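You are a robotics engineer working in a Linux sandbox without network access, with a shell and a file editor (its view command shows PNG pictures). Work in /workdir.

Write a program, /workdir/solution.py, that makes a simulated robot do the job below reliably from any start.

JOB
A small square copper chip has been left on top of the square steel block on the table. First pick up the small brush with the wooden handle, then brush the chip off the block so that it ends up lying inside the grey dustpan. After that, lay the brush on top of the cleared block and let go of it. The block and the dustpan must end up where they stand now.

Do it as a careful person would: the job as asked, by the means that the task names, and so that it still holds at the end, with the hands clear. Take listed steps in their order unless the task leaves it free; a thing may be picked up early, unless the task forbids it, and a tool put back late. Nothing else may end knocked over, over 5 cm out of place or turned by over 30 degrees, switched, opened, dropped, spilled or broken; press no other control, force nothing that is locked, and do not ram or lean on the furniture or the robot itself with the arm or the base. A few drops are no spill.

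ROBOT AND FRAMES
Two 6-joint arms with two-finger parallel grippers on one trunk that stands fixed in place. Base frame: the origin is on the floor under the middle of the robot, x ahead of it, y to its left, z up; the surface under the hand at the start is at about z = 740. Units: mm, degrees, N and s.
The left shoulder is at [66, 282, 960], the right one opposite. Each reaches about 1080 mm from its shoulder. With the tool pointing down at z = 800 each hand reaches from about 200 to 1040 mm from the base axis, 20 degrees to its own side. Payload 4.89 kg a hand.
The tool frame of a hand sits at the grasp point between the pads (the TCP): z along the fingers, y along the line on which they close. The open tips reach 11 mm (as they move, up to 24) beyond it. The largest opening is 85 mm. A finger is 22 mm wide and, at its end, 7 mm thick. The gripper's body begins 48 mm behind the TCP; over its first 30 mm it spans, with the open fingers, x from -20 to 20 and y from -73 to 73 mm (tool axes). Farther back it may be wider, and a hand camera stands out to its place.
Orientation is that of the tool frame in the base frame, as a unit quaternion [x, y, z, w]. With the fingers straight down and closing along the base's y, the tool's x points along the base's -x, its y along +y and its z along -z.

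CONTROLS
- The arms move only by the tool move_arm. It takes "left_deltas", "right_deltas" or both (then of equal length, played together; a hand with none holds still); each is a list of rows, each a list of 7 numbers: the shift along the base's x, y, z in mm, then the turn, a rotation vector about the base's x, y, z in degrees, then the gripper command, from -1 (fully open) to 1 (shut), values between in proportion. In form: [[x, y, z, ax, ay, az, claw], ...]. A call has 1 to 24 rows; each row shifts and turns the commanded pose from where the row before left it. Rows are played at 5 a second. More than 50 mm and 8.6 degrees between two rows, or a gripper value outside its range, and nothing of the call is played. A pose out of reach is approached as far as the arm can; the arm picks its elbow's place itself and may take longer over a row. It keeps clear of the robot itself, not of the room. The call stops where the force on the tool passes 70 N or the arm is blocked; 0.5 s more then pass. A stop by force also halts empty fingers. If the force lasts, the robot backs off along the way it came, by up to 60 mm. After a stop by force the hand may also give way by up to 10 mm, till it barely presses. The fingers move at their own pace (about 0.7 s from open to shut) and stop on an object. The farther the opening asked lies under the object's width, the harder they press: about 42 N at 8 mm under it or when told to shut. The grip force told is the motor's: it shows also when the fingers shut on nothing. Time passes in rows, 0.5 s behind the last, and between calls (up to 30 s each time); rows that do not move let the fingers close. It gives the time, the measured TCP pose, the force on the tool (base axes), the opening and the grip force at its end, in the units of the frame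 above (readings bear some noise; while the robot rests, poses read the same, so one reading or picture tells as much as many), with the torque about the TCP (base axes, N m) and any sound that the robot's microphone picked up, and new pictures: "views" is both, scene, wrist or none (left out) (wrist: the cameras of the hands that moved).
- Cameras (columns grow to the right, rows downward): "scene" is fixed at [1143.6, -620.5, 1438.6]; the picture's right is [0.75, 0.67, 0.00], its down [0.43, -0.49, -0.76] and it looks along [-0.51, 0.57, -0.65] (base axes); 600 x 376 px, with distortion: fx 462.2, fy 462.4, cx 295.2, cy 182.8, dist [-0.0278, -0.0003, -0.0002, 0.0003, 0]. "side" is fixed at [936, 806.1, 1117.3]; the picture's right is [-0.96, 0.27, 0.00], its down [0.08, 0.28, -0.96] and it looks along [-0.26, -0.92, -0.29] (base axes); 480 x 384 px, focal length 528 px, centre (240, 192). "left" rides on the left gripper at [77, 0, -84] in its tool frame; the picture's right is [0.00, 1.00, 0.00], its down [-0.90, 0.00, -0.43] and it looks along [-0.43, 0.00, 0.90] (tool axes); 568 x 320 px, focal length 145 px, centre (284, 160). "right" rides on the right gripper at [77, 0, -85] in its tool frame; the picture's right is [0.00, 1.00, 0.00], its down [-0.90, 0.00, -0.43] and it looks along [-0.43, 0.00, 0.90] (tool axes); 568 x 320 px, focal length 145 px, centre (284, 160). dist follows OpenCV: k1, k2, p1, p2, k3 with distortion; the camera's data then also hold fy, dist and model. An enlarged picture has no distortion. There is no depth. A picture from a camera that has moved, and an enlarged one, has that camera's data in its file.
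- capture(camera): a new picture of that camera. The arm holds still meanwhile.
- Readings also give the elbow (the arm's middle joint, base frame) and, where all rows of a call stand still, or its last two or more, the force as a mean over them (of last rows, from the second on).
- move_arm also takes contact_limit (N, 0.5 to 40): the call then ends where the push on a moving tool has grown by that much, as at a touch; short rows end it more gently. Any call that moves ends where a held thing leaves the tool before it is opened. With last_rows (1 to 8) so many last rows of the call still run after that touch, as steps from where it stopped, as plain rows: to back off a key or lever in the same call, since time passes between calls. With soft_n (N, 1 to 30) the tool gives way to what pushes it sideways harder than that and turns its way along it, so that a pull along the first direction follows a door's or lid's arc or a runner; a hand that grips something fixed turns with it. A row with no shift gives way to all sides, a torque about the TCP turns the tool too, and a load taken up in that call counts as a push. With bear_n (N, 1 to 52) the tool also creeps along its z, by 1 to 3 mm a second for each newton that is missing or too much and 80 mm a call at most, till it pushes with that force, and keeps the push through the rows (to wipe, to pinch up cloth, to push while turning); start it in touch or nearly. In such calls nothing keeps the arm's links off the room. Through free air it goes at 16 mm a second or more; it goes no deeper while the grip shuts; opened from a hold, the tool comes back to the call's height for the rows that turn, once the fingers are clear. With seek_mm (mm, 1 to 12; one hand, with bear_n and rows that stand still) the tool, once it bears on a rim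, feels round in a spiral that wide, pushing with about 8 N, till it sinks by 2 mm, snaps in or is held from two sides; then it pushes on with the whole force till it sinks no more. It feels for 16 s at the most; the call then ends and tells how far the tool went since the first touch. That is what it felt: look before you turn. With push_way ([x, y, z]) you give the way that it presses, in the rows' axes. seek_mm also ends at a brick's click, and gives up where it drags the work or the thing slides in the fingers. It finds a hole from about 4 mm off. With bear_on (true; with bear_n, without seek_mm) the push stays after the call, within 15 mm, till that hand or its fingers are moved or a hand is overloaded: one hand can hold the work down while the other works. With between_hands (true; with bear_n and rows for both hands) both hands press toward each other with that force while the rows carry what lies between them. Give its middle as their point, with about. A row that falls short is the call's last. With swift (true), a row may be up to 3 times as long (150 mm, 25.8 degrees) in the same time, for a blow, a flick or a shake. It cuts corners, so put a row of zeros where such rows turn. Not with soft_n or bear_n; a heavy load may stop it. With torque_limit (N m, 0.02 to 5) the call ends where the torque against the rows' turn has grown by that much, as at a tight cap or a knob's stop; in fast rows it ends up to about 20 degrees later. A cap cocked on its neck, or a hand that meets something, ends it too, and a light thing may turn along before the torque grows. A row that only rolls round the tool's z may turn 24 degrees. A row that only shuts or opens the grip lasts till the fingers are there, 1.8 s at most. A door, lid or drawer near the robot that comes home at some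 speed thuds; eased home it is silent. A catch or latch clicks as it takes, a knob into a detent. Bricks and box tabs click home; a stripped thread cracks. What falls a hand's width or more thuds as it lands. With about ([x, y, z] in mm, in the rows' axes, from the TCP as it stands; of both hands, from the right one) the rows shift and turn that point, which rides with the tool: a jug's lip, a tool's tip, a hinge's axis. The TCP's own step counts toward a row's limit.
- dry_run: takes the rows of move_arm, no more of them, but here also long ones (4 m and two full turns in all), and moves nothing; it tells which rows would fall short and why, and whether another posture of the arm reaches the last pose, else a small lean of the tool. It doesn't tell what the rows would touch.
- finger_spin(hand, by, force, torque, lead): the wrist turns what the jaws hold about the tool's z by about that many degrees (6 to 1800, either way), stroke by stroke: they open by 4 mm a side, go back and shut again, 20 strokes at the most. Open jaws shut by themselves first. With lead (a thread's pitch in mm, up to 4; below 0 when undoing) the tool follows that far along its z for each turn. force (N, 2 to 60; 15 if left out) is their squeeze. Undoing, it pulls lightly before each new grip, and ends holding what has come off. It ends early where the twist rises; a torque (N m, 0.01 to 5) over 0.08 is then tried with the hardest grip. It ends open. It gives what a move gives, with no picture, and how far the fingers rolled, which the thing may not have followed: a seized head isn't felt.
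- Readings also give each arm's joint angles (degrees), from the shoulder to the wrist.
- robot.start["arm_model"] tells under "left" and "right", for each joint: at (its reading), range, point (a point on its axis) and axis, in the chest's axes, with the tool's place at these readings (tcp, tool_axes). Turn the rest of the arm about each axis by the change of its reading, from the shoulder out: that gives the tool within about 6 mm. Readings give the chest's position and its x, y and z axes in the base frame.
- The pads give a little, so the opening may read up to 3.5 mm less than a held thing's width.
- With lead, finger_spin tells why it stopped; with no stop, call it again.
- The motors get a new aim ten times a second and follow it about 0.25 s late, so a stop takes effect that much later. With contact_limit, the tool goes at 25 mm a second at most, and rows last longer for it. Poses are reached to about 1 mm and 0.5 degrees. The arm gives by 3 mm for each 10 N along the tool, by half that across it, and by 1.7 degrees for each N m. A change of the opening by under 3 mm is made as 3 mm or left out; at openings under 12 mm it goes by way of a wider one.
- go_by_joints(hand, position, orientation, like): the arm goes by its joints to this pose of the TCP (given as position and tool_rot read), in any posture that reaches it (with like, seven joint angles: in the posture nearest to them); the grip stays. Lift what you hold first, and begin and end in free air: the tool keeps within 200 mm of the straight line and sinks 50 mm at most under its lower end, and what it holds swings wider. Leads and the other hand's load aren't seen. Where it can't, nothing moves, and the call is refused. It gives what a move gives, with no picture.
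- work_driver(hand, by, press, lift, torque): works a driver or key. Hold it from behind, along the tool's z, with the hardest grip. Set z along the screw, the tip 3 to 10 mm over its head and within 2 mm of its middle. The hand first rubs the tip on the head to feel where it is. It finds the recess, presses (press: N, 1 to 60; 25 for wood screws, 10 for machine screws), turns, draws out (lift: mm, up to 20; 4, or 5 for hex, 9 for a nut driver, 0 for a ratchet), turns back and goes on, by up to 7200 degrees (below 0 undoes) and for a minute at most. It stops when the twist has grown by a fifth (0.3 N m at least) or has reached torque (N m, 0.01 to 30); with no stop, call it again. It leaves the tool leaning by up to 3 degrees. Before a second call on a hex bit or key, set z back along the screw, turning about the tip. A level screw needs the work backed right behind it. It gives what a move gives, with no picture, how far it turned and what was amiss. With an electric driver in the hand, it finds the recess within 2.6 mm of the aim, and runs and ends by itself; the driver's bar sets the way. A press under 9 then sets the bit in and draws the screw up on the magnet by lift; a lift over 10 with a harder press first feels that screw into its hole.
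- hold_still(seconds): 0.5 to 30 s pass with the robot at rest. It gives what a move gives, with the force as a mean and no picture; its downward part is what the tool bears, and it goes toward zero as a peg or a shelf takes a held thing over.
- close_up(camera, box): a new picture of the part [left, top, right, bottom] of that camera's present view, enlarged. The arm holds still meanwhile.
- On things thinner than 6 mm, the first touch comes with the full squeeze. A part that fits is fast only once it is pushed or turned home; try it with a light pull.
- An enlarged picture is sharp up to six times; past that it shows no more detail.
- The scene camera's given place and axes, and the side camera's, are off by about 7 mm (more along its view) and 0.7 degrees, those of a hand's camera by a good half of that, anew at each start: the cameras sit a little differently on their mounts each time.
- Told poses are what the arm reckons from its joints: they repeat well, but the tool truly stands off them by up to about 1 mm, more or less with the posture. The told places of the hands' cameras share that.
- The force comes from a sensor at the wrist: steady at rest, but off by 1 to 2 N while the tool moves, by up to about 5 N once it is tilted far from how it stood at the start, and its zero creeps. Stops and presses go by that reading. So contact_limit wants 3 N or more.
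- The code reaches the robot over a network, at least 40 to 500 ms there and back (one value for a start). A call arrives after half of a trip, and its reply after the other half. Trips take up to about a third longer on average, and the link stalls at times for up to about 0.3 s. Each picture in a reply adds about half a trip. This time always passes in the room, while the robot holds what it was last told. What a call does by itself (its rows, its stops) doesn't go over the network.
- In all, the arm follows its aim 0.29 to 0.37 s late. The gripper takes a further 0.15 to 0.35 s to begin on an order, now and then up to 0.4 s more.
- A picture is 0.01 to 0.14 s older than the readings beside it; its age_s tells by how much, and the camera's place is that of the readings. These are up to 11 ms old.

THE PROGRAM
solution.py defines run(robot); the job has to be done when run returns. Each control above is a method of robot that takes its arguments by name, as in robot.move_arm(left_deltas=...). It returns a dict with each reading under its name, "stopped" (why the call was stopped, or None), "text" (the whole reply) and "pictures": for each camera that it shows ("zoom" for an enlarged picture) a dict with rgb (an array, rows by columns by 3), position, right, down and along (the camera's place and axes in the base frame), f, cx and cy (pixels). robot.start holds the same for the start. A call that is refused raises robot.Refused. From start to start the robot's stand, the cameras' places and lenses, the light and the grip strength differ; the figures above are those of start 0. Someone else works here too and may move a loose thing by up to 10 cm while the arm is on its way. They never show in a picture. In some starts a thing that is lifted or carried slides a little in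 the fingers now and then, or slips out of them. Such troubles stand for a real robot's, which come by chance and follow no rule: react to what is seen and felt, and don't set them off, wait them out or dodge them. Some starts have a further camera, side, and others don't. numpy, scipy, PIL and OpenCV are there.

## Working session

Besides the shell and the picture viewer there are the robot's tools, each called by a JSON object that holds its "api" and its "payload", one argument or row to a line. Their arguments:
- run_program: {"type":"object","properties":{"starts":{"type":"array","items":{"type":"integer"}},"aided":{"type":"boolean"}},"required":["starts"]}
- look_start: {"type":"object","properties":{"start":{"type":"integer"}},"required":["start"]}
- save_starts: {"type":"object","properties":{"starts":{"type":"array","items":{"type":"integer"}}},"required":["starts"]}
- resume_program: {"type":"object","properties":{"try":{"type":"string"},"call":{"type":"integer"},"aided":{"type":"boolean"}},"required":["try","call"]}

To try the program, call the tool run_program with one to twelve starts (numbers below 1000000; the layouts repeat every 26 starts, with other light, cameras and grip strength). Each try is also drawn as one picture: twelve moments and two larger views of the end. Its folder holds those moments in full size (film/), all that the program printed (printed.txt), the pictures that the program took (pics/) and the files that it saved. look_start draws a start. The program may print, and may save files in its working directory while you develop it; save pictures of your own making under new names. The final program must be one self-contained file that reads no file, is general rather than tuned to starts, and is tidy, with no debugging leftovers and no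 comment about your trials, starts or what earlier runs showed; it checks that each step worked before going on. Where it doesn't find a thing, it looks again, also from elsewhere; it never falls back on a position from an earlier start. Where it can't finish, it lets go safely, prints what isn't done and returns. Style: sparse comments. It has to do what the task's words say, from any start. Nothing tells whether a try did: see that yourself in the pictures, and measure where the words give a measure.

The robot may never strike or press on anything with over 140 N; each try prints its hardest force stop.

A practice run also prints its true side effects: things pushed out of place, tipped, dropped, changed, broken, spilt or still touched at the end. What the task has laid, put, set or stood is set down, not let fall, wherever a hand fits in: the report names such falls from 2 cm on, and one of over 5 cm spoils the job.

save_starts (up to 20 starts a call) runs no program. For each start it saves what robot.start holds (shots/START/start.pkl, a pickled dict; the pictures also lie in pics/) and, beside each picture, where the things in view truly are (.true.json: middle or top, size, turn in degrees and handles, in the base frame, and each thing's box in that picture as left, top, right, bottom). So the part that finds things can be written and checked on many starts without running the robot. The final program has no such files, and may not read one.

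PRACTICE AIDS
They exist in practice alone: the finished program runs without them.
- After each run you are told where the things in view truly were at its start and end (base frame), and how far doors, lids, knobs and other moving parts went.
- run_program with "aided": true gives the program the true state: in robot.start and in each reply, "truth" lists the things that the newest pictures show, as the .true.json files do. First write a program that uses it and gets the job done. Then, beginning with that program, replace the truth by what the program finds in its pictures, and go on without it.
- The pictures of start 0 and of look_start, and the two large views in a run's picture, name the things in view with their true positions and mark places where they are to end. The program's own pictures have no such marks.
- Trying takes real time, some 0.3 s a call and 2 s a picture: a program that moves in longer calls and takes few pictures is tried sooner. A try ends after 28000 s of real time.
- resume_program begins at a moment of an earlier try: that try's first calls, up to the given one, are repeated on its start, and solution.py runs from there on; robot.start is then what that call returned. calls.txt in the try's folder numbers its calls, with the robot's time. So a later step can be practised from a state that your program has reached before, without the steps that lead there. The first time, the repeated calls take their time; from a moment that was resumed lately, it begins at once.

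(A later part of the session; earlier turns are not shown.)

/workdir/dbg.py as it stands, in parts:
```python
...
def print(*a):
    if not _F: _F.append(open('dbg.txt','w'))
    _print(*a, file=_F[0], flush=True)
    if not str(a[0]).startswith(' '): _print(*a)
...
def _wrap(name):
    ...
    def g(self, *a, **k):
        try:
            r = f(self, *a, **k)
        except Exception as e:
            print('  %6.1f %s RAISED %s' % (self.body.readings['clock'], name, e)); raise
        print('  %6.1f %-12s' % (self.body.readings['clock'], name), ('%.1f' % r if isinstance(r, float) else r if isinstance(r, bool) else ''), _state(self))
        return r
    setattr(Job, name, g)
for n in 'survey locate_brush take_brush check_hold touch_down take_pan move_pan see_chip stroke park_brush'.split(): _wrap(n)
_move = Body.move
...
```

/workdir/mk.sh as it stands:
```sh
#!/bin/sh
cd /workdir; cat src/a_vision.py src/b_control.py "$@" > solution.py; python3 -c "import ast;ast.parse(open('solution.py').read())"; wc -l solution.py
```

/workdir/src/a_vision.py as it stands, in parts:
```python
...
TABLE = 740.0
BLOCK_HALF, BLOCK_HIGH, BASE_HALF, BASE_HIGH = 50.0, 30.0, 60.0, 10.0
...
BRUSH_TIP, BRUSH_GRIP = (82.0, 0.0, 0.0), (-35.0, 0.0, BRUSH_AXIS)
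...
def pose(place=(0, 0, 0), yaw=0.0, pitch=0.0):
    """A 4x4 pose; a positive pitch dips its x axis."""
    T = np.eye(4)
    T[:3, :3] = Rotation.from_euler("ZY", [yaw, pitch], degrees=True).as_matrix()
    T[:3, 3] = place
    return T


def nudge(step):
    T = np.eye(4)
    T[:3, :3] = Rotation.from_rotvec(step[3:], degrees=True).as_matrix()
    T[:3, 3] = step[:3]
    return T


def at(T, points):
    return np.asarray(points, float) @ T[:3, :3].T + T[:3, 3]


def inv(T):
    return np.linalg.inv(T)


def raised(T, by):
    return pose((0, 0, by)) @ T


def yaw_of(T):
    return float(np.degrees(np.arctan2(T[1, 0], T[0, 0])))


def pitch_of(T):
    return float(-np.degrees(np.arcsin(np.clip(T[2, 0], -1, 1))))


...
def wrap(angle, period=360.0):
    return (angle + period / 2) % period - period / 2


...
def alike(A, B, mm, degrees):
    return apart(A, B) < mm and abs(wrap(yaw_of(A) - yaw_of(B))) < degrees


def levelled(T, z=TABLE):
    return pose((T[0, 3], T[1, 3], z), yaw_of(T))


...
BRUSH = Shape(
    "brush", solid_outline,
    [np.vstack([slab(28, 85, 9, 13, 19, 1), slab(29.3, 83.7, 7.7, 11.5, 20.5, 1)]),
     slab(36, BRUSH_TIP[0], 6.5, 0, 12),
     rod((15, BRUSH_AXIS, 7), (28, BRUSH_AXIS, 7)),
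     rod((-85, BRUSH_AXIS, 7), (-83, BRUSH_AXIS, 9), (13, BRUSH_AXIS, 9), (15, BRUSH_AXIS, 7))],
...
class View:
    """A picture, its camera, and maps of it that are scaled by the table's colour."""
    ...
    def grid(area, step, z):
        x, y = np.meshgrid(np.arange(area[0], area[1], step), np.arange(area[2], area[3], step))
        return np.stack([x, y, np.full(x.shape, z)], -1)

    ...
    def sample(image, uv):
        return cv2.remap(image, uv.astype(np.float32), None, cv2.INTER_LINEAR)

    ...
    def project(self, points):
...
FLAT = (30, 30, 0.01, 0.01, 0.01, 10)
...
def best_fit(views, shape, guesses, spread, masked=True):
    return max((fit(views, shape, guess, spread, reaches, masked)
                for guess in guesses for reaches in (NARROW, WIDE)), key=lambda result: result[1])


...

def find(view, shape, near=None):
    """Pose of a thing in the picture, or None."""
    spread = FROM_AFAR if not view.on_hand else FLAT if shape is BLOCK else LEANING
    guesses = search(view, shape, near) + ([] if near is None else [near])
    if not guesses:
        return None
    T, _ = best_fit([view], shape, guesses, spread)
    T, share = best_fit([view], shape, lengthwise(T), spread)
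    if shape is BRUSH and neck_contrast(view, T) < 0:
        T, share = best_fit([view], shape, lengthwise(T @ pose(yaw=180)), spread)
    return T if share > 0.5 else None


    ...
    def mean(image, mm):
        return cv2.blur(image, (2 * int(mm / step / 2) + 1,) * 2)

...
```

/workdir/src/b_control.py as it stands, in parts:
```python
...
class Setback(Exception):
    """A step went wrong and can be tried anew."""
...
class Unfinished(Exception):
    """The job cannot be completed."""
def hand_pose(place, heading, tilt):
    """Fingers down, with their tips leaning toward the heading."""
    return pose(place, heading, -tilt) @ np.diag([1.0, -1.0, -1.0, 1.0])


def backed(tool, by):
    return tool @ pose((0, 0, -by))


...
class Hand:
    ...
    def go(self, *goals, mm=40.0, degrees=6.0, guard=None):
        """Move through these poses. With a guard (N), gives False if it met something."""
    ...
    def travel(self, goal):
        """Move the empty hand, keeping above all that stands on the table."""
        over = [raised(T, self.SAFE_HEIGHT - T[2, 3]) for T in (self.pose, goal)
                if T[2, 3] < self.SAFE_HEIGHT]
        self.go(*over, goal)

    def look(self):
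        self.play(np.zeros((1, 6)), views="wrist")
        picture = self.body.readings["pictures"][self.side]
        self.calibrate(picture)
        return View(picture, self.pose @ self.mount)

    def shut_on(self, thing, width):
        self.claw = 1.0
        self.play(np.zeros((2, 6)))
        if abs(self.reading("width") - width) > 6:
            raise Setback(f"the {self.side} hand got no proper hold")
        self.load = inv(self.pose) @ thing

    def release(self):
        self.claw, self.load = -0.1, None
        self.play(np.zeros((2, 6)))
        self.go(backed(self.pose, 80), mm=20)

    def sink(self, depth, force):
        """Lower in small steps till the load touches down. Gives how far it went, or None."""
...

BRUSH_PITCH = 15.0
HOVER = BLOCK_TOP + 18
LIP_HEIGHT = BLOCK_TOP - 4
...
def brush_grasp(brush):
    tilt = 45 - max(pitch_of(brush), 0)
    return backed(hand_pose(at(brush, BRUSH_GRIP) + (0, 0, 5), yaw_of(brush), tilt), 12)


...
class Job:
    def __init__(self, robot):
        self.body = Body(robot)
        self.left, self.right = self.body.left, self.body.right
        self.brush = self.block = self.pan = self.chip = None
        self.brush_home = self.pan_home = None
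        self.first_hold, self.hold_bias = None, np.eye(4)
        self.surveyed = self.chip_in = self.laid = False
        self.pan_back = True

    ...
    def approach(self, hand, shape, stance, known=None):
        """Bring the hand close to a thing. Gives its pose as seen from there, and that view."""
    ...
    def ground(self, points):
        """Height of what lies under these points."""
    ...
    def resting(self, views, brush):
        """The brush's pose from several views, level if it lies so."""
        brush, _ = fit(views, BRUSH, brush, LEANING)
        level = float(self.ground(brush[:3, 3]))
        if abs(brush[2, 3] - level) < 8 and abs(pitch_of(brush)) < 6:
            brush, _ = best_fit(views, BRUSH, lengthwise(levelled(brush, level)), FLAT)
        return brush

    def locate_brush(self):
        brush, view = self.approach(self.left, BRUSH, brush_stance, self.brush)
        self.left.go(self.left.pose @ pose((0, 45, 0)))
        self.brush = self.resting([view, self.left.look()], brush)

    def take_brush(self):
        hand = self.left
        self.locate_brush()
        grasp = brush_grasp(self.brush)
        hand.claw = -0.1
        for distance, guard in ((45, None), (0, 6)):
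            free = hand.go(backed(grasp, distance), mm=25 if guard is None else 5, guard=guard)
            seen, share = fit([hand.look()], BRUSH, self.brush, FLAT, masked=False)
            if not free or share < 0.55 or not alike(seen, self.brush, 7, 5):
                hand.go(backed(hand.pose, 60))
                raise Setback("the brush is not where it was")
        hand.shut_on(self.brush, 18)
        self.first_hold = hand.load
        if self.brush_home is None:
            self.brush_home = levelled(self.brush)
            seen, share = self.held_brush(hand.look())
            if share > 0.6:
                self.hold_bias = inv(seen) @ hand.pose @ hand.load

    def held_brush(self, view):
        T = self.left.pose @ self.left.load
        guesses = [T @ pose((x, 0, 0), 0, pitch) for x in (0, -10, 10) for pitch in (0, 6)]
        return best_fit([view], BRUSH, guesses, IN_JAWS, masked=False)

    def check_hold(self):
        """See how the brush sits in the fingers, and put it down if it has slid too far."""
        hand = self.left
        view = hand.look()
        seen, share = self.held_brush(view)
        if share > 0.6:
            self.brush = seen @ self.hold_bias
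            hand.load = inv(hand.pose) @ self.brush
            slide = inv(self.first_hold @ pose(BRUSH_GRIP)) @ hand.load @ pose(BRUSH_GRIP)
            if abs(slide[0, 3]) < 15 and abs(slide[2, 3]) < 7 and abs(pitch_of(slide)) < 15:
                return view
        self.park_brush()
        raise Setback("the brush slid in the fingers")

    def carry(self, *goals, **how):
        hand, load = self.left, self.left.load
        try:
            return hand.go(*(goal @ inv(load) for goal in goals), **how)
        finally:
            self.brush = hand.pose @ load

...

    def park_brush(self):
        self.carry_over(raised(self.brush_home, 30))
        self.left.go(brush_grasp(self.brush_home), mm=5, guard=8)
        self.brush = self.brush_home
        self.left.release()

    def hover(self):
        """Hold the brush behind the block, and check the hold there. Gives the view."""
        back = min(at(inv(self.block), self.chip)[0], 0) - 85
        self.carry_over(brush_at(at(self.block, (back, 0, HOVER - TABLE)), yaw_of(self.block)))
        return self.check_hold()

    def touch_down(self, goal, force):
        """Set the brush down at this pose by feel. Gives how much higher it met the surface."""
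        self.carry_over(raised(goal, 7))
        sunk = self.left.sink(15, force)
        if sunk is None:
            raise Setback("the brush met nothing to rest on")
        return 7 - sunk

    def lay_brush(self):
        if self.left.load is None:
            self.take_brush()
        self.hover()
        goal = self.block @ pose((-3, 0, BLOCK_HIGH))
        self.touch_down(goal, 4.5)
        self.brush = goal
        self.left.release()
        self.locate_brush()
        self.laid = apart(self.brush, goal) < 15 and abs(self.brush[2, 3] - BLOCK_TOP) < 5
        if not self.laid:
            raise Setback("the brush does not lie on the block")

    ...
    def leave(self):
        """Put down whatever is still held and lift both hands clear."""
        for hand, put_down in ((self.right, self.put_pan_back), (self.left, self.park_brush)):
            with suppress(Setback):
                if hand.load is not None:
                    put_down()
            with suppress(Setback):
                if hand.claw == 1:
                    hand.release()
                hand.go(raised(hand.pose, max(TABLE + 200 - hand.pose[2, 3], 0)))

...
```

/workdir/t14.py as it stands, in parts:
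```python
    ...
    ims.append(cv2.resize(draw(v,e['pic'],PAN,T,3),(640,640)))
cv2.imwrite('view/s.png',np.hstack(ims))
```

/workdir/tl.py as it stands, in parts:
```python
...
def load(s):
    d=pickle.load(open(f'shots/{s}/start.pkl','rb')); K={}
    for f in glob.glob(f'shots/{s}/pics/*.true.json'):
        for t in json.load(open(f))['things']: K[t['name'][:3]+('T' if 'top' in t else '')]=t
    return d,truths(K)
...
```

View /workdir/runs/017_start18/film.png

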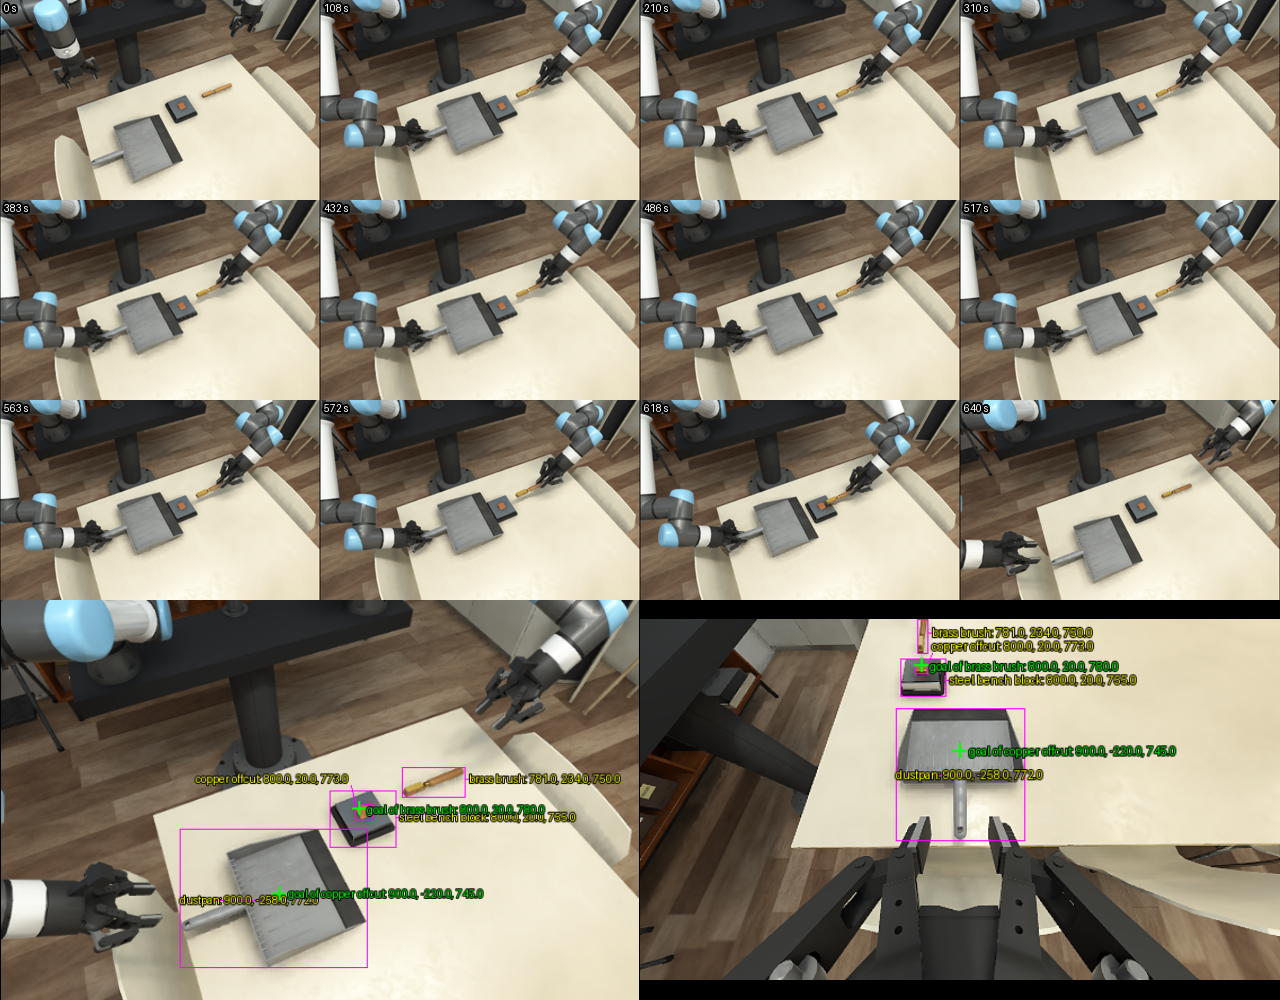

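```bash
cd /workdir && cat > t15.py <<'EOF'
exec(open('tl.py').read())
ims=[]
for run,idx in (('017_start18',(1,2,3,7,8,9,13,14,15)),('016_start9',(2,7,8,9,11,12,13)),('016_start7',(3,5))):
    L=pickle.load(open(f'runs/{run}/log.pkl','rb'))
    for i in idx:
        e=L[i]; v=View(e['pic'],e['tool']['left']@e['mount']['left']); u,w=v.project(e['K']['bra']['centre']).astype(int)
        im=cv2.getRectSubPix(e['pic']['rgb'],(50,110),(float(u),float(w)+5)); im=cv2.resize(im,None,fx=3,fy=3,interpolation=cv2.INTER_CUBIC)[:,:,::-1].copy()
        cv2.putText(im,f"{i} t{e['K']['bra']['tilt']}",(3,15),0,.5,(0,0,255)); ims.append(im)
cv2.imwrite('view/s.png',np.vstack([np.hstack(ims[:9]),np.hstack(ims[9:18])]))
EOF
python3 t15.py
```

```text
(no output)
```

View /workdir/view/s.png

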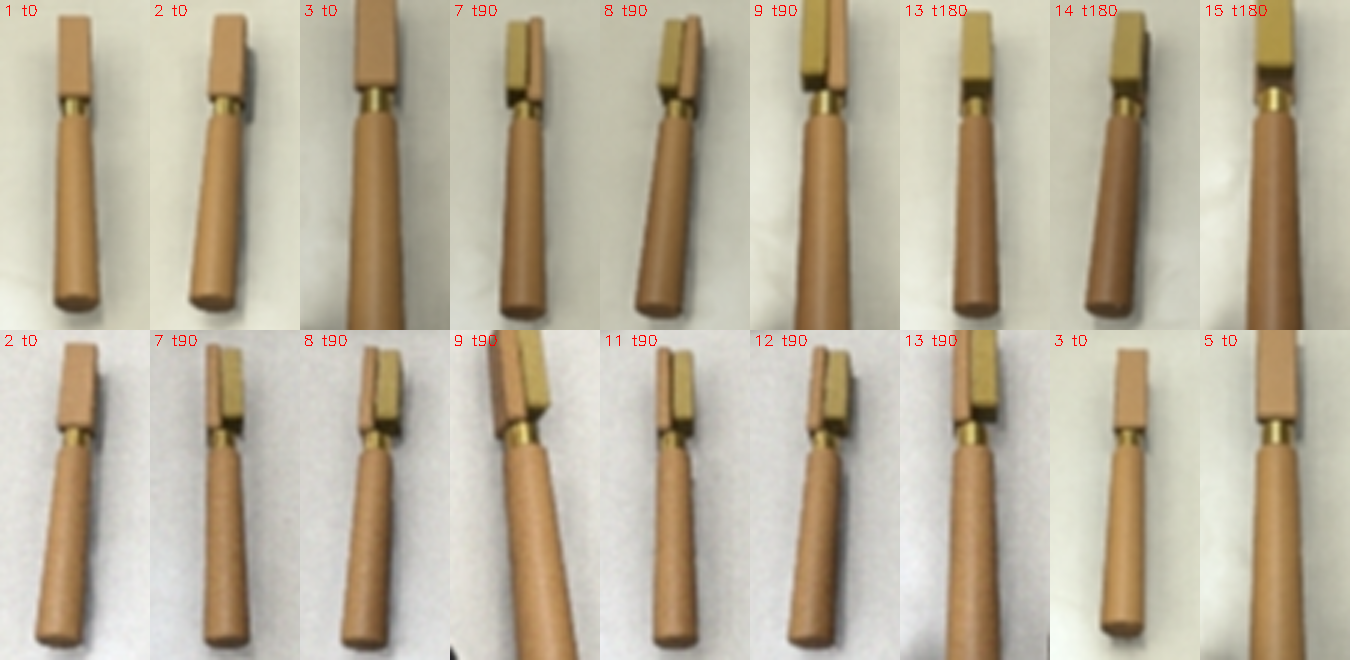

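```bash
cd /workdir && cat > t16.py <<'EOF'
exec(open('tl.py').read())
def vals(view,T):
    def redness(x0, x1, y):
        uv = view.project(at(T, view.grid((x0, x1, y - 1.5, y + 2), 1.0, 18.0)))
        red, warm = (view.sample(view.maps[k], uv).sum() for k in ("red", "warm"))
        return red / max(warm, 1e-6)
    w=redness(-60,0,0)
    return [w,redness(44,74,5)/w,redness(44,74,-5)/w]
U=[]
for d in sorted(glob.glob('runs/01[67]_*')):
    L=pickle.load(open(d+'/log.pkl','rb'))
    for i,e in enumerate(L):
        if e['who'][-1]=='locate_brush':
            p=L[i-1]; v=View(p['pic'],p['tool']['left']@p['mount']['left'])
            T=L[i+1]['brush'] if i+1<len(L) else e['brush']
            a=vals(v,T)
            if e['K']['bra']['tilt']>20: print(d,i,e['K']['bra']['tilt'],np.array(a))
            else: U.append(a)
U=np.array(U); print(len(U),U.min(0),np.percentile(U,10,0),U.mean(0),U.max(0))
EOF
python3 t16.py
```

```text
runs/016_start9 8 90 [0.49 0.95 0.55]
runs/016_start9 12 90 [0.48 0.97 0.54]
runs/016_start9 38 90 [0.49 0.94 0.55]
runs/017_start18 8 90 [0.49 0.53 0.96]
runs/017_start18 14 180 [0.55 0.49 0.48]
53 [0.48 0.97 0.99] [0.48 0.99 1.  ] [0.49 1.   1.02] [0.53 1.04 1.05]
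```

```bash
cd /workdir && python3 - <<'EOF'
s=open('src/a_vision.py').read()
s=s.replace('''def find(view, shape, near=None):''','''def bristle_side(view, T):
    """Where the bristles point: 0 is down, 1 and -1 are the brush's left and right, or up."""
    def redness(x0, x1, y):
        uv = view.project(at(T, view.grid((x0, x1, y - 1.5, y + 2), 1.0, 18.0)))
        red, warm = (view.sample(view.maps[name], uv).sum() for name in ("red", "warm"))
        return red / max(warm, 1e-6)

    left, right = redness(44, 74, 5), redness(44, 74, -5)
    if min(left, right) > 0.76 * redness(-60, 0, 0):
        return 0
    return 1 if left < right else -1


def find(view, shape, near=None):''')
open('src/a_vision.py','w').write(s)

s=open('src/b_control.py').read()
a=s.index("    def locate_brush(self):"); b=s.index("    def held_brush(self, view):")
s=s[:a]+'''    def locate_brush(self):
        """Find the lying brush from close by. Gives the side that its bristles point to."""
        brush, view = self.approach(self.left, BRUSH, brush_stance, self.brush)
        self.left.go(self.left.pose @ pose((0, 45, 0)))
        self.brush = self.resting([view, self.left.look()], brush)
        return bristle_side(view, self.brush)

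    def roll_brush(self, side):
        """Roll the brush a quarter turn under the shut fingertips, like a pencil."""
        hand, arc = self.left, side * HANDLE_RADIUS * np.pi / 2
        heading = hand.middle + wrap(yaw_of(self.brush) + 90 - hand.middle, 180)
        self.rolls += 1
        hand.claw = 1.0
        hand.travel(hand_pose(at(self.brush, (BRUSH_GRIP[0], -arc / 2, 50)), heading, 0))
        if hand.sink(15, 3) is not None:
            hand.go(pose(self.brush[:3, 1] * 2 * arc) @ hand.pose, mm=4)
            self.brush = self.brush @ pose((0, arc, 0))
        hand.go(raised(hand.pose, 30), mm=15)
        hand.claw = -0.1

    def grasp_brush(self):
        hand, grasp = self.left, brush_grasp(self.brush)
        hand.claw = -0.1
        for distance, guard in ((45, None), (0, 6)):
            free = hand.go(backed(grasp, distance), mm=25 if guard is None else 5, guard=guard)
            seen, share = best_fit([hand.look()], BRUSH, [self.brush], FLAT, masked=False)
            if not free or share < 0.55 or not alike(seen, self.brush, 7, 5):
                hand.go(backed(hand.pose, 60))
                raise Setback("the brush is not where it was")
        hand.shut_on(self.brush, 2 * HANDLE_RADIUS)
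        self.first_hold = hand.load
        if self.brush_home is None:
            self.brush_home = levelled(self.brush)
            seen, share = self.held_brush(hand.look())
            if share > 0.6:
                self.hold_bias = inv(seen) @ hand.pose @ hand.load

    def take_brush(self):
        """Pick the brush up with its bristles down, laying it right first if it has tumbled."""
        for _ in range(8):
            side = self.locate_brush() if self.rolls < 8 else 0 * self.locate_brush()
            around = at(self.brush, View.grid((-90, 91, -30, 31), 10, 0.0))
            if side and (self.ground(around) == TABLE).all():
                self.roll_brush(side)
                continue
            self.grasp_brush()
            if not side and abs(pitch_of(self.brush)) < 3:
                return
            self.set_down(self.brush_home)
        raise Setback("the brush does not lie right")

'''+s[b:]
s=s.replace("self.park_brush()\n        raise Setback(\"the brush slid","self.set_down(self.brush_home)\n        raise Setback(\"the brush slid")
a=s.index("    def park_brush(self):"); b=s.index("    def hover(self):")
s=s[:a]+s[b:]
a=s.index("    def lay_brush(self):"); b=s.index("        self.locate_brush()\n        self.laid")
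s=s[:a]+'''    def set_down(self, goal):
        self.touch_down(goal, 4.5)
        self.brush = goal
        self.left.release()

    def lay_brush(self):
        if self.left.load is None:
            self.take_brush()
        self.hover()
        goal = self.block @ pose((-3, 0, BLOCK_HIGH))
        self.set_down(goal)
'''+s[b:]
s=s.replace("(self.left, self.park_brush)","(self.left, lambda: self.set_down(self.brush_home))")
s=s.replace("self.left.sink(15, force)","self.left.sink(22, force)")
s=s.replace("self.first_hold, self.hold_bias = None, np.eye(4)","self.first_hold, self.hold_bias, self.rolls = None, np.eye(4), 0")
s=s.replace("BRUSH_PITCH = 15.0","BRUSH_PITCH = 15.0\nHANDLE_RADIUS = 9.0")
open('src/b_control.py','w').write(s)
s=open('dbg.py').read()
s=s.replace("locate_brush take_brush","locate_brush grasp_brush roll_brush").replace("park_brush","set_down")
s=s.replace("'%.1f' % r if isinstance(r, float) else r if isinstance(r, bool) else ''","'%.1f' % r if isinstance(r, float) else r if isinstance(r, (bool, int)) else ''")
open('dbg.py','w').write(s)
EOF
cat > x2.py <<'EOF'

# fault: drop the brush rolled, after the first grasp
_gb = Job.grasp_brush
_n = [0]
def gb(self):
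    _gb(self); _n[0] += 1
    if _n[0] == 1:
        rng = np.random.default_rng(int(abs(self.left.pose[0,3]*1e4)) % 1000 + int(time.time()))
        roll = rng.choice([-1, 1]) * rng.uniform(35, 60)
        self.carry(raised(self.brush, 45) @ nudge([0, 0, 0, roll, 0, 0]))
        print('INJECT drop with roll %.0f' % roll)
        self.left.release(); self.brush = levelled(self.brush)
        raise Setback('injected')
Job.grasp_brush = gb
_tb = Job.take_brush
def tb(self):
    _tb(self); self.hover(); raise Unfinished('test over')
Job.take_brush = tb
EOF
./mk.sh dbg.py x2.py
```

```text
1131 solution.py
```

{"api": "run_program", "payload": {
  "starts": [0,1,3,18],
  "aided": true
}}

```text
start 0: the program ran to its end; ended at 864 s after 429 calls; force stops 0; side effects: brass brush on the floor; picture: runs/018_start0/film.png
truly, at the start (base frame, mm): brass brush middle [780.0, 185.0, 750.0], turned -180.0 degrees; copper offcut middle [800.0, -30.0, 773.0], turned 90.0 degrees; dustpan top [900.0, -270.0, 745.0], turned 90.0 degrees; steel bench block middle [800.0, -30.0, 755.0], turned 90.0 degrees; dustpan middle [900.0, -308.0, 772.0], turned 90.0 degrees
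truly, at the end (base frame, mm): brass brush middle [147.0, 365.0, 9.0], turned -14.0 degrees; copper offcut middle [800.0, -30.0, 773.0], turned 90.0 degrees; dustpan top [900.0, -270.0, 745.0], turned 90.0 degrees; steel bench block middle [800.0, -30.0, 755.0], turned 90.0 degrees; dustpan middle [900.0, -308.0, 772.0], turned 90.0 degrees
Trying again: the brush is not where it was.
INJECT drop with roll -39
Trying again: injected.
Trying again: the left hand fell short.
Trying again: the left hand fell short.
Trying again: the left hand fell short.
Trying again: the left hand fell short.
Trying again: the left hand fell short.
Trying again: the left hand fell short.
Trying again: the left hand fell short.
Trying again: the left hand fell short.
Trying again: the left hand fell short.
Trying again: the left hand fell short.
Trying again: the left hand fell short.
Trying again: the left hand fell short.
Trying again: the left hand fell short.
Trying again: the left hand fell short.
Trying again: the left hand fell short.
Trying again: the left hand fell short.
Trying again: the left hand fell short.
Trying again: the left hand fell short.
Trying again: the left hand fell short.
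Trying again: the left hand fell short.
Trying again: the left hand fell short.
Trying again: the left hand fell short.
Trying again: the left hand fell short.
Trying again: the left hand fell short.
Trying again: the left hand fell short.
Trying again: the left hand fell short.
Trying again: the left hand fell short.
Stopping: too many steps went wrong.
Not done: the chip is not in the dustpan; the brush is not on the block.

start 1: the program ran to its end; ended at 79 s after 56 calls; force stops 0; side effects: none; picture: runs/018_start1/film.png
truly, at the start (base frame, mm): brass brush middle [780.0, 285.0, 750.0], turned -180.0 degrees; copper offcut middle [800.0, 70.0, 773.0], turned 90.0 degrees; dustpan top [900.0, -170.0, 745.0], turned 90.0 degrees; steel bench block middle [800.0, 70.0, 755.0], turned 90.0 degrees; dustpan middle [900.0, -208.0, 772.0], turned 90.0 degrees
truly, at the end (base frame, mm): brass brush middle [780.0, 285.0, 750.0], turned 180.0 degrees; copper offcut middle [800.0, 70.0, 773.0], turned 90.0 degrees; dustpan top [900.0, -170.0, 745.0], turned 90.0 degrees; steel bench block middle [800.0, 70.0, 755.0], turned 90.0 degrees; dustpan middle [900.0, -208.0, 772.0], turned 90.0 degrees
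INJECT drop with roll 55
Trying again: injected.
Stopping: test over.
Not done: the chip is not in the dustpan; the brush is not on the block.

start 3: the program ran to its end; ended at 65 s after 49 calls; force stops 0; side effects: none; picture: runs/018_start3/film.png
truly, at the start (base frame, mm): brass brush middle [780.0, 185.0, 750.0], turned -180.0 degrees; copper offcut middle [800.0, -30.0, 773.0], turned 90.0 degrees; dustpan top [900.0, -270.0, 745.0], turned 90.0 degrees; steel bench block middle [800.0, -30.0, 755.0], turned 90.0 degrees
truly, at the end (base frame, mm): brass brush middle [780.0, 185.0, 750.0], turned 180.0 degrees; copper offcut middle [800.0, -30.0, 773.0], turned 90.0 degrees; dustpan top [900.0, -270.0, 745.0], turned 90.0 degrees; steel bench block middle [800.0, -30.0, 755.0], turned 90.0 degrees
INJECT drop with roll 37
Trying again: injected.
Stopping: test over.
Not done: the chip is not in the dustpan; the brush is not on the block.

start 18: the program ran to its end; ended at 355 s after 223 calls; force stops 0; side effects: none; picture: runs/018_start18/film.png
truly, at the start (base frame, mm): brass brush middle [780.0, 235.0, 750.0], turned -180.0 degrees; copper offcut middle [800.0, 20.0, 773.0], turned 90.0 degrees; dustpan top [900.0, -220.0, 745.0], turned 90.0 degrees; steel bench block middle [800.0, 20.0, 755.0], turned 90.0 degrees; dustpan middle [900.0, -258.0, 772.0], turned 90.0 degrees
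truly, at the end (base frame, mm): brass brush middle [780.0, 235.0, 749.0], turned 175.0 degrees; copper offcut middle [800.0, 20.0, 773.0], turned 90.0 degrees; dustpan top [900.0, -220.0, 745.0], turned 90.0 degrees; steel bench block middle [800.0, 20.0, 755.0], turned 90.0 degrees; dustpan middle [900.0, -258.0, 772.0], turned 90.0 degrees
INJECT drop with roll 59
Trying again: injected.
Trying again: the left hand lost its hold.
Trying again: the left hand lost its hold.
Trying again: the brush does not lie right.
Stopping: test over.
Not done: the chip is not in the dustpan; the brush is not on the block.
```

```bash
cd /workdir && for d in runs/018_*; do echo == $d; cut -c1-260 $d/dbg.txt | sed 's/| block.*//; s#/[-0-9.]*/[-0-9.]*##g'; done
```

```text
== runs/018_start0
     9.4 survey        brush [-9.1 10.3 11.5] p0/0 
    17.2 locate_brush 0 brush [0.2 1.7 0.3] p0/0 
     low share brush 0.00 grasp_brush
    21.1 grasp_brush RAISED the brush is not where it was
Trying again: the brush is not where it was.
    29.4 locate_brush 0 brush [0.3 2.  0.3] p0/0 
    38.9 grasp_brush   brush [-0.7  2.  -0.7] p0/0 
INJECT drop with roll -39
Trying again: injected.
    51.5 locate_brush -1 brush [0.4 2.6 1.3] p0/90 
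     sink 0.0:0.00 -2.0:0.05 -3.2:0.22 -5.1:-0.04 -6.2:-0.01 -8.1:0.13 -9.0:0.85 -9.1:4.52 grip 31.8
    72.0 roll_brush    brush [9.3 3.1 1.3] p0/90 
    80.2 locate_brush -1 brush [0.9 1.5 1.3] p0/90 
     sink 0.0:0.00 -1.3:0.55 -3.3:0.46 -4.3:0.57 -6.6:0.30 -7.3:0.54 -8.3:2.67 -8.3:5.32 grip 32.2
   100.5 roll_brush    brush [12.1  3.5  1.3] p0/90 
   108.6 locate_brush -1 brush [-0.4  2.2  1.3] p0/90 
     sink 0.0:0.00 -1.0:0.60 -3.0:0.55 -4.2:0.27 -6.1:0.29 -8.1:0.47 -8.9:1.73 -9.0:5.59 grip 32.0
   129.1 roll_brush    brush [12.7  5.3  1.3] p0/90 
   137.3 locate_brush -1 brush [-0.2  2.2  1.3] p0/90 
     sink 0.0:0.00 -1.0:0.18 -2.9:-0.31 -3.9:-0.06 -6.0:-0.05 -7.1:0.28 -8.1:2.19 -8.1:5.11 grip 32.6
   158.0 roll_brush    brush [6.9 2.7 1.3] p0/90 
   169.2 locate_brush -1 brush [-0.2  1.9  1.3] p0/90 
     sink 0.0:0.00 -1.9:0.17 -3.1:-0.15 -4.8:-0.56 -6.0:-0.14 -7.8:-0.59 -8.3:2.06 -8.3:4.66 grip 32.0
   189.7 roll_brush    brush [10.4  5.4  1.3] p0/90 
   197.8 locate_brush -1 brush [ 0.6 -1.   1.3] p0/90 
     sink 0.0:0.00 -0.8:0.13 -2.9:0.49 -4.2:0.85 -5.8:0.46 -6.8:0.28 -7.8:3.97 grip 32.2
   216.8 roll_brush    brush [ 436.3 -214.8  741.3] p0/90 
     low share brush 0.48 find
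     low share brush 0.50 find
     low share brush 0.46 find
     low share brush 0.00 find
     low share brush 0.00 find
     low share brush 0.00 find
     low share brush 0.00 find
     low share brush 0.00 find
     low share brush 0.00 find
   234.8 locate_brush RAISED the left hand fell short
Trying again: the left hand fell short.
     low share brush 0.47 find
     low share brush 0.51 find
     low share brush 0.51 find
     low share brush 0.44 find
     low share brush 0.45 find
     low share brush 0.47 find
     low share brush 0.00 find
     low share brush 0.00 find
     low share brush 0.00 find
     low share brush 0.00 find
   262.2 locate_brush RAISED the left hand fell short
Trying again: the left hand fell short.
     low share brush 0.47 find
     low share brush 0.51 find
     low share brush 0.46 find
     low share brush 0.00 find
     low share brush 0.00 find
     low share brush 0.00 find
     low share brush 0.00 find
   280.0 locate_brush RAISED the left hand fell short
Trying again: the left hand fell short.
     low share brush 0.48 find
     low share brush 0.50 find
     low share brush 0.54 find
     low share brush 0.44 find
     low share brush 0.45 find
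     low share brush 0.47 find
     low share brush 0.00 find
     low share brush 0.00 find
     low share brush 0.00 find
     low share brush 0.00 find
     low share brush 0.00 find
     low share brush 0.00 find
   308.9 locate_brush RAISED the left hand fell short
Trying again: the left hand fell short.
     low share brush 0.47 find
     low share brush 0.50 find
     low share brush 0.46 find
     low share brush 0.00 find
     low share brush 0.00 find
     low share brush 0.00 find
     low share brush 0.00 find
   327.9 locate_brush RAISED the left hand fell short
Trying again: the left hand fell short.
     low share brush 0.46 find
     low share brush 0.49 find
     low share brush 0.53 find
     low share brush 0.45 find
     low share brush 0.44 find
     low share brush 0.46 find
     low share brush 0.00 find
     low share brush 0.00 find
     low share brush 0.00 find
     low share brush 0.00 find
   355.3 locate_brush RAISED the left hand fell short
Trying again: the left hand fell short.
     low share brush 0.47 find
     low share brush 0.50 find
     low share brush 0.52 find
     low share brush 0.44 find
     low share brush 0.45 find
     low share brush 0.45 find
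     low share brush 0.00 find
     low share brush 0.00 find
     low share brush 0.00 find
     low share brush 0.00 find
   382.8 locate_brush RAISED the left hand fell short
Trying again: the left hand fell short.
     low share brush 0.47 find
     low share brush 0.51 find
     low share brush 0.46 find
     low share brush 0.00 find
     low share brush 0.00 find
     low share brush 0.00 find
     low share brush 0.00 find
   400.3 locate_brush RAISED the left hand fell short
Trying again: the left hand fell short.
     low share brush 0.46 find
     low share brush 0.48 find
     low share brush 0.50 find
     low share brush 0.44 find
     low share brush 0.45 find
     low share brush 0.46 find
     low share brush 0.00 find
     low share brush 0.00 find
     low share brush 0.00 find
     low share brush 0.00 find
     low share brush 0.00 find
   428.3 locate_brush RAISED the left hand fell short
Trying again: the left hand fell short.
     low share brush 0.46 find
     low share brush 0.49 find
     low share brush 0.49 find
     low share brush 0.00 find
     low share brush 0.00 find
     low share brush 0.00 find
     low share brush 0.00 find
   446.3 locate_brush RAISED the left hand fell short
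Trying again: the left hand fell short.
     low share brush 0.46 find
     low share brush 0.48 find
     low share brush 0.55 find
     low share brush 0.44 find
     low share brush 0.45 find
     low share brush 0.45 find
     low share brush 0.00 find
     low share brush 0.00 find
     low share brush 0.00 find
     low share brush 0.00 find
   473.8 locate_brush RAISED the left hand fell short
Trying again: the left hand fell short.
     low share brush 0.48 find
     low share brush 0.50 find
     low share brush 0.53 find
     low share brush 0.43 find
     low share brush 0.45 find
     low share brush 0.46 find
     low share brush 0.00 find
     low share brush 0.00 find
     low share brush 0.00 find
     low share brush 0.00 find
     low share brush 0.00 find
   501.5 locate_brush RAISED the left hand fell short
Trying again: the left hand fell short.
     low share brush 0.46 find
     low share brush 0.50 find
     low share brush 0.53 find
     low share brush 0.42 find
     low share brush 0.43 find
     low share brush 0.44 find
     low share brush 0.00 find
     low share brush 0.00 find
     low share brush 0.00 find
     low share brush 0.00 find
   529.2 locate_brush RAISED the left hand fell short
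Trying again: the left hand fell short.
     low share brush 0.47 find
     low share brush 0.50 find
     low share brush 0.47 find
     low share brush 0.00 find
     low share brush 0.00 find
     low share brush 0.00 find
     low share brush 0.00 find
   547.6 locate_brush RAISED the left hand fell short
Trying again: the left hand fell short.
     low share brush 0.47 find
     low share brush 0.50 find
     low share brush 0.53 find
     low share brush 0.45 find
     low share brush 0.44 find
     low share brush 0.46 find
     low share brush 0.00 find
     low share brush 0.00 find
     low share brush 0.00 find
     low share brush 0.00 find
     low share brush 0.00 find
     low share brush 0.00 find
   575.1 locate_brush RAISED the left hand fell short
Trying again: the left hand fell short.
     low share brush 0.46 find
     low share brush 0.49 find
     low share brush 0.54 find
     low share brush 0.42 find
     low share brush 0.44 find
     low share brush 0.44 find
     low share brush 0.00 find
     low share brush 0.00 find
     low share brush 0.00 find
     low share brush 0.00 find
     low share brush 0.00 find
   602.5 locate_brush RAISED the left hand fell short
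Trying again: the left hand fell short.
     low share brush 0.46 find
     low share brush 0.50 find
     low share brush 0.54 find
     low share brush 0.43 find
     low share brush 0.45 find
     low share brush 0.47 find
     low share brush 0.00 find
     low share brush 0.00 find
     low share brush 0.00 find
     low share brush 0.00 find
     low share brush 0.00 find
   629.7 locate_brush RAISED the left hand fell short
Trying again: the left hand fell short.
     low share brush 0.47 find
     low share brush 0.50 find
     low share brush 0.51 find
     low share brush 0.43 find
     low share brush 0.44 find
     low share brush 0.46 find
     low share brush 0.00 find
     low share brush 0.00 find
     low share brush 0.00 find
     low share brush 0.00 find
     low share brush 0.00 find
     low share brush 0.00 find
   657.5 locate_brush RAISED the left hand fell short
Trying again: the left hand fell short.
     low share brush 0.46 find
     low share brush 0.49 find
     low share brush 0.00 find
     low share brush 0.00 find
     low share brush 0.00 find
     low share brush 0.00 find
   675.0 locate_brush RAISED the left hand fell short
Trying again: the left hand fell short.
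     low share brush 0.47 find
     low share brush 0.50 find
     low share brush 0.53 find
     low share brush 0.41 find
     low share brush 0.43 find
     low share brush 0.44 find
     low share brush 0.00 find
     low share brush 0.00 find
     low share brush 0.00 find
     low share brush 0.00 find
   703.2 locate_brush RAISED the left hand fell short
Trying again: the left hand fell short.
     low share brush 0.47 find
     low share brush 0.50 find
     low share brush 0.50 find
     low share brush 0.44 find
     low share brush 0.46 find
     low share brush 0.45 find
     low share brush 0.00 find
     low share brush 0.00 find
     low share brush 0.00 find
     low share brush 0.00 find
   730.7 locate_brush RAISED the left hand fell short
Trying again: the left hand fell short.
     low share brush 0.46 find
     low share brush 0.50 find
     low share brush 0.52 find
     low share brush 0.43 find
     low share brush 0.45 find
     low share brush 0.46 find
     low share brush 0.00 find
     low share brush 0.00 find
     low share brush 0.00 find
     low share brush 0.00 find
     low share brush 0.00 find
   759.0 locate_brush RAISED the left hand fell short
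Trying again: the left hand fell short.
     low share brush 0.46 find
     low share brush 0.50 find
     low share brush 0.53 find
     low share brush 0.44 find
     low share brush 0.45 find
     low share brush 0.46 find
     low share brush 0.00 find
     low share brush 0.00 find
     low share brush 0.00 find
     low share brush 0.00 find
   786.6 locate_brush RAISED the left hand fell short
Trying again: the left hand fell short.
     low share brush 0.48 find
     low share brush 0.51 find
     low share brush 0.49 find
     low share brush 0.00 find
     low share brush 0.00 find
     low share brush 0.00 find
     low share brush 0.00 find
     low share brush 0.00 find
   804.6 locate_brush RAISED the left hand fell short
Trying again: the left hand fell short.
     low share brush 0.46 find
     low share brush 0.48 find
     low share brush 0.47 find
     low share brush 0.00 find
     low share brush 0.00 find
     low share brush 0.00 find
     low share brush 0.00 find
     low share brush 0.00 find
     low share brush 0.00 find
   824.0 locate_brush RAISED the left hand fell short
Trying again: the left hand fell short.
     low share brush 0.46 find
     low share brush 0.50 find
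     low share brush 0.45 find
     low share brush 0.00 find
     low share brush 0.00 find
     low share brush 0.00 find
     low share brush 0.00 find
     low share brush 0.00 find
   843.8 locate_brush RAISED the left hand fell short
Trying again: the left hand fell short.
     low share brush 0.46 find
     low share brush 0.49 find
     low share brush 0.46 find
     low share brush 0.00 find
     low share brush 0.00 find
     low share brush 0.00 find
     low share brush 0.00 find
   862.0 locate_brush RAISED the left hand fell short
Trying again: the left hand fell short.
Stopping: too many steps went wrong.
Not done: the chip is not in the dustpan; the brush is not on the block.
== runs/018_start1
     low share block 0.46 find
     9.2 survey        brush [10.5 34.8 -4.8] p0/0 
    19.5 locate_brush 0 brush [0.6 1.2 0.3] p0/0 
    28.8 grasp_brush   brush [ 0.6  1.2 -0.7] p0/0 
INJECT drop with roll 55
Trying again: injected.
    46.3 locate_brush 0 brush [0.1 1.  0.3] p0/0 
    54.5 grasp_brush   brush [ 0.1  1.  -0.7] p0/0 
    57.3 check_hold    brush [-0.6  1.6 -0.9] p14/15 
Stopping: test over.
     sink 0.0:0.00 -1.1:0.16 -2.3:0.03 -4.3:0.19 -5.5:0.51 -6.2:1.58 -7.7:2.53 -8.0:4.66 grip 29.5
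    72.9 touch_down   0.2 brush [-0.   0.8  6. ] p-0/0 
    77.2 set_down      brush [0.6 1.2 0.3] p0/0 
Not done: the chip is not in the dustpan; the brush is not on the block.
== runs/018_start18
     7.1 survey        brush [ 4.5 15.3 -8.3] p-0/0 
    13.6 locate_brush 0 brush [0.7 2.4 0.3] p-0/0 
    22.7 grasp_brush   brush [ 0.7  2.4 -0.7] p-0/0 
INJECT drop with roll 59
Trying again: injected.
    37.4 locate_brush 0 brush [ 0.9 -1.4  0.3] p0/0 
    45.6 grasp_brush   brush [-0.1 -1.4 -0.7] p0/1 
   STOP 47.3 stopped in row 4 (left hand): the held thing left the tool; the commanded pose is now the measured one
Trying again: the left hand lost its hold.
    60.8 locate_brush 0 brush [0.9 3.2 0.3] p-0/0 
    69.4 grasp_brush   brush [-0.1  3.2 -0.7] p-0/0 
   STOP 71.4 stopped in row 5 (left hand): the held thing left the tool; the commanded pose is now the measured one
Trying again: the left hand lost its hold.
    83.8 locate_brush -1 brush [1.6 2.9 1.3] p0/90 
     sink 0.0:0.00 -1.8:-0.05 -3.0:0.14 -4.9:0.06 -5.7:0.20 -7.9:0.55 -8.0:2.76 -8.0:6.76 grip 18.2
   104.5 roll_brush    brush [15.9 -0.4  1.3] p0/90 
   113.0 locate_brush -1 brush [2.3 3.  1.3] p0/90 
     sink 0.0:0.00 -0.9:0.00 -3.1:0.19 -4.1:0.37 -6.2:0.34 -7.0:0.31 -7.4:3.40 grip 18.1
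   132.5 roll_brush    brush [11.8  0.3  1.3] p0/90 
   140.9 locate_brush -1 brush [1.9 3.2 1.3] p0/90 
     sink 0.0:0.00 -1.8:-0.03 -2.9:0.13 -4.5:0.05 -5.2:0.13 -7.6:0.16 -7.6:2.25 -7.7:6.79 grip 17.6
   161.7 roll_brush    brush [17.2 -0.6  1.3] p0/90 
   173.2 locate_brush -1 brush [1.6 3.2 1.3] p0/90 
     sink 0.0:0.00 -1.2:-0.10 -3.0:-0.14 -4.2:-0.22 -6.1:0.16 -7.3:0.25 -7.8:3.06 grip 18.9
   192.5 roll_brush    brush [12.3 -0.   1.3] p0/90 
   200.8 locate_brush -1 brush [1.4 3.9 1.3] p0/90 
     sink 0.0:0.00 -1.0:0.00 -3.0:0.30 -4.2:0.30 -6.1:0.51 -7.4:0.49 -7.9:3.69 grip 18.2
   220.0 roll_brush    brush [14.  -0.7  1.3] p0/90 
   228.3 locate_brush -1 brush [1.4 3.9 1.3] p0/90 
     sink 0.0:0.00 -2.0:-0.03 -2.9:-0.01 -5.0:-0.03 -6.0:0.03 -7.8:0.41 -7.8:2.35 -7.8:7.26 grip 17.5
   249.2 roll_brush    brush [18.9 -1.1  1.3] p0/90 
   260.6 locate_brush -1 brush [2.4 3.2 1.3] p0/90 
     sink 0.0:0.00 -1.8:0.06 -2.8:0.19 -5.0:0.27 -5.9:0.43 -7.8:0.50 -7.8:2.79 -7.9:7.46 grip 18.3
   281.3 roll_brush    brush [13.6 -2.7  1.3] p0/90 
   289.7 locate_brush -1 brush [2.9 2.8 1.3] p0/90 
     sink 0.0:0.00 -1.1:0.03 -3.1:0.01 -4.1:0.06 -6.0:0.15 -7.1:-0.12 -8.3:2.38 -8.3:4.98 grip 18.0
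   310.6 roll_brush    brush [16.  -4.3  1.3] p0/90 
Trying again: the brush does not lie right.
   321.8 locate_brush -1 brush [2.8 3.1 1.3] p0/90 
   329.9 grasp_brush   brush [1.8 3.1 1.3] p0/90 
   334.1 check_hold    brush [ 1.4  3.  -1.2] p16/90 
Stopping: test over.
     sink 0.0:0.00 -1.4:0.13 -2.9:0.15 -4.4:0.30 -5.9:0.26 -7.5:0.26 -9.0:2.62 -9.3:5.16 grip 27.6
   349.3 touch_down   -0.5 brush [0.9 2.3 8.1] p-0/90 
   353.3 set_down      brush [0.7 2.4 1.3] p0/90 
Not done: the chip is not in the dustpan; the brush is not on the block.
== runs/018_start3
     6.9 survey        brush [-3.2  9.   1.7] p-0/0 
    13.2 locate_brush 0 brush [ 0.9 -1.6  0.3] p0/0 
    22.6 grasp_brush   brush [-0.1 -1.6 -0.7] p0/0 
INJECT drop with roll 37
Trying again: injected.
    35.5 locate_brush 0 brush [ 1.3 -2.3  0.3] p0/0 
    43.6 grasp_brush   brush [ 0.3 -2.3 -0.7] p0/0 
    46.3 check_hold    brush [ 0.2 -1.3 -0.3] p15/15 
Stopping: test over.
     sink 0.0:0.00 -1.5:0.14 -2.7:0.26 -4.9:0.29 -5.9:0.39 -6.9:2.02 -7.4:4.63 grip 28.8
    59.6 touch_down   1.2 brush [ 0.5 -1.4  6. ] p0/0 
    63.3 set_down      brush [ 0.9 -1.6  0.3] p0/0 
Not done: the chip is not in the dustpan; the brush is not on the block.
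```

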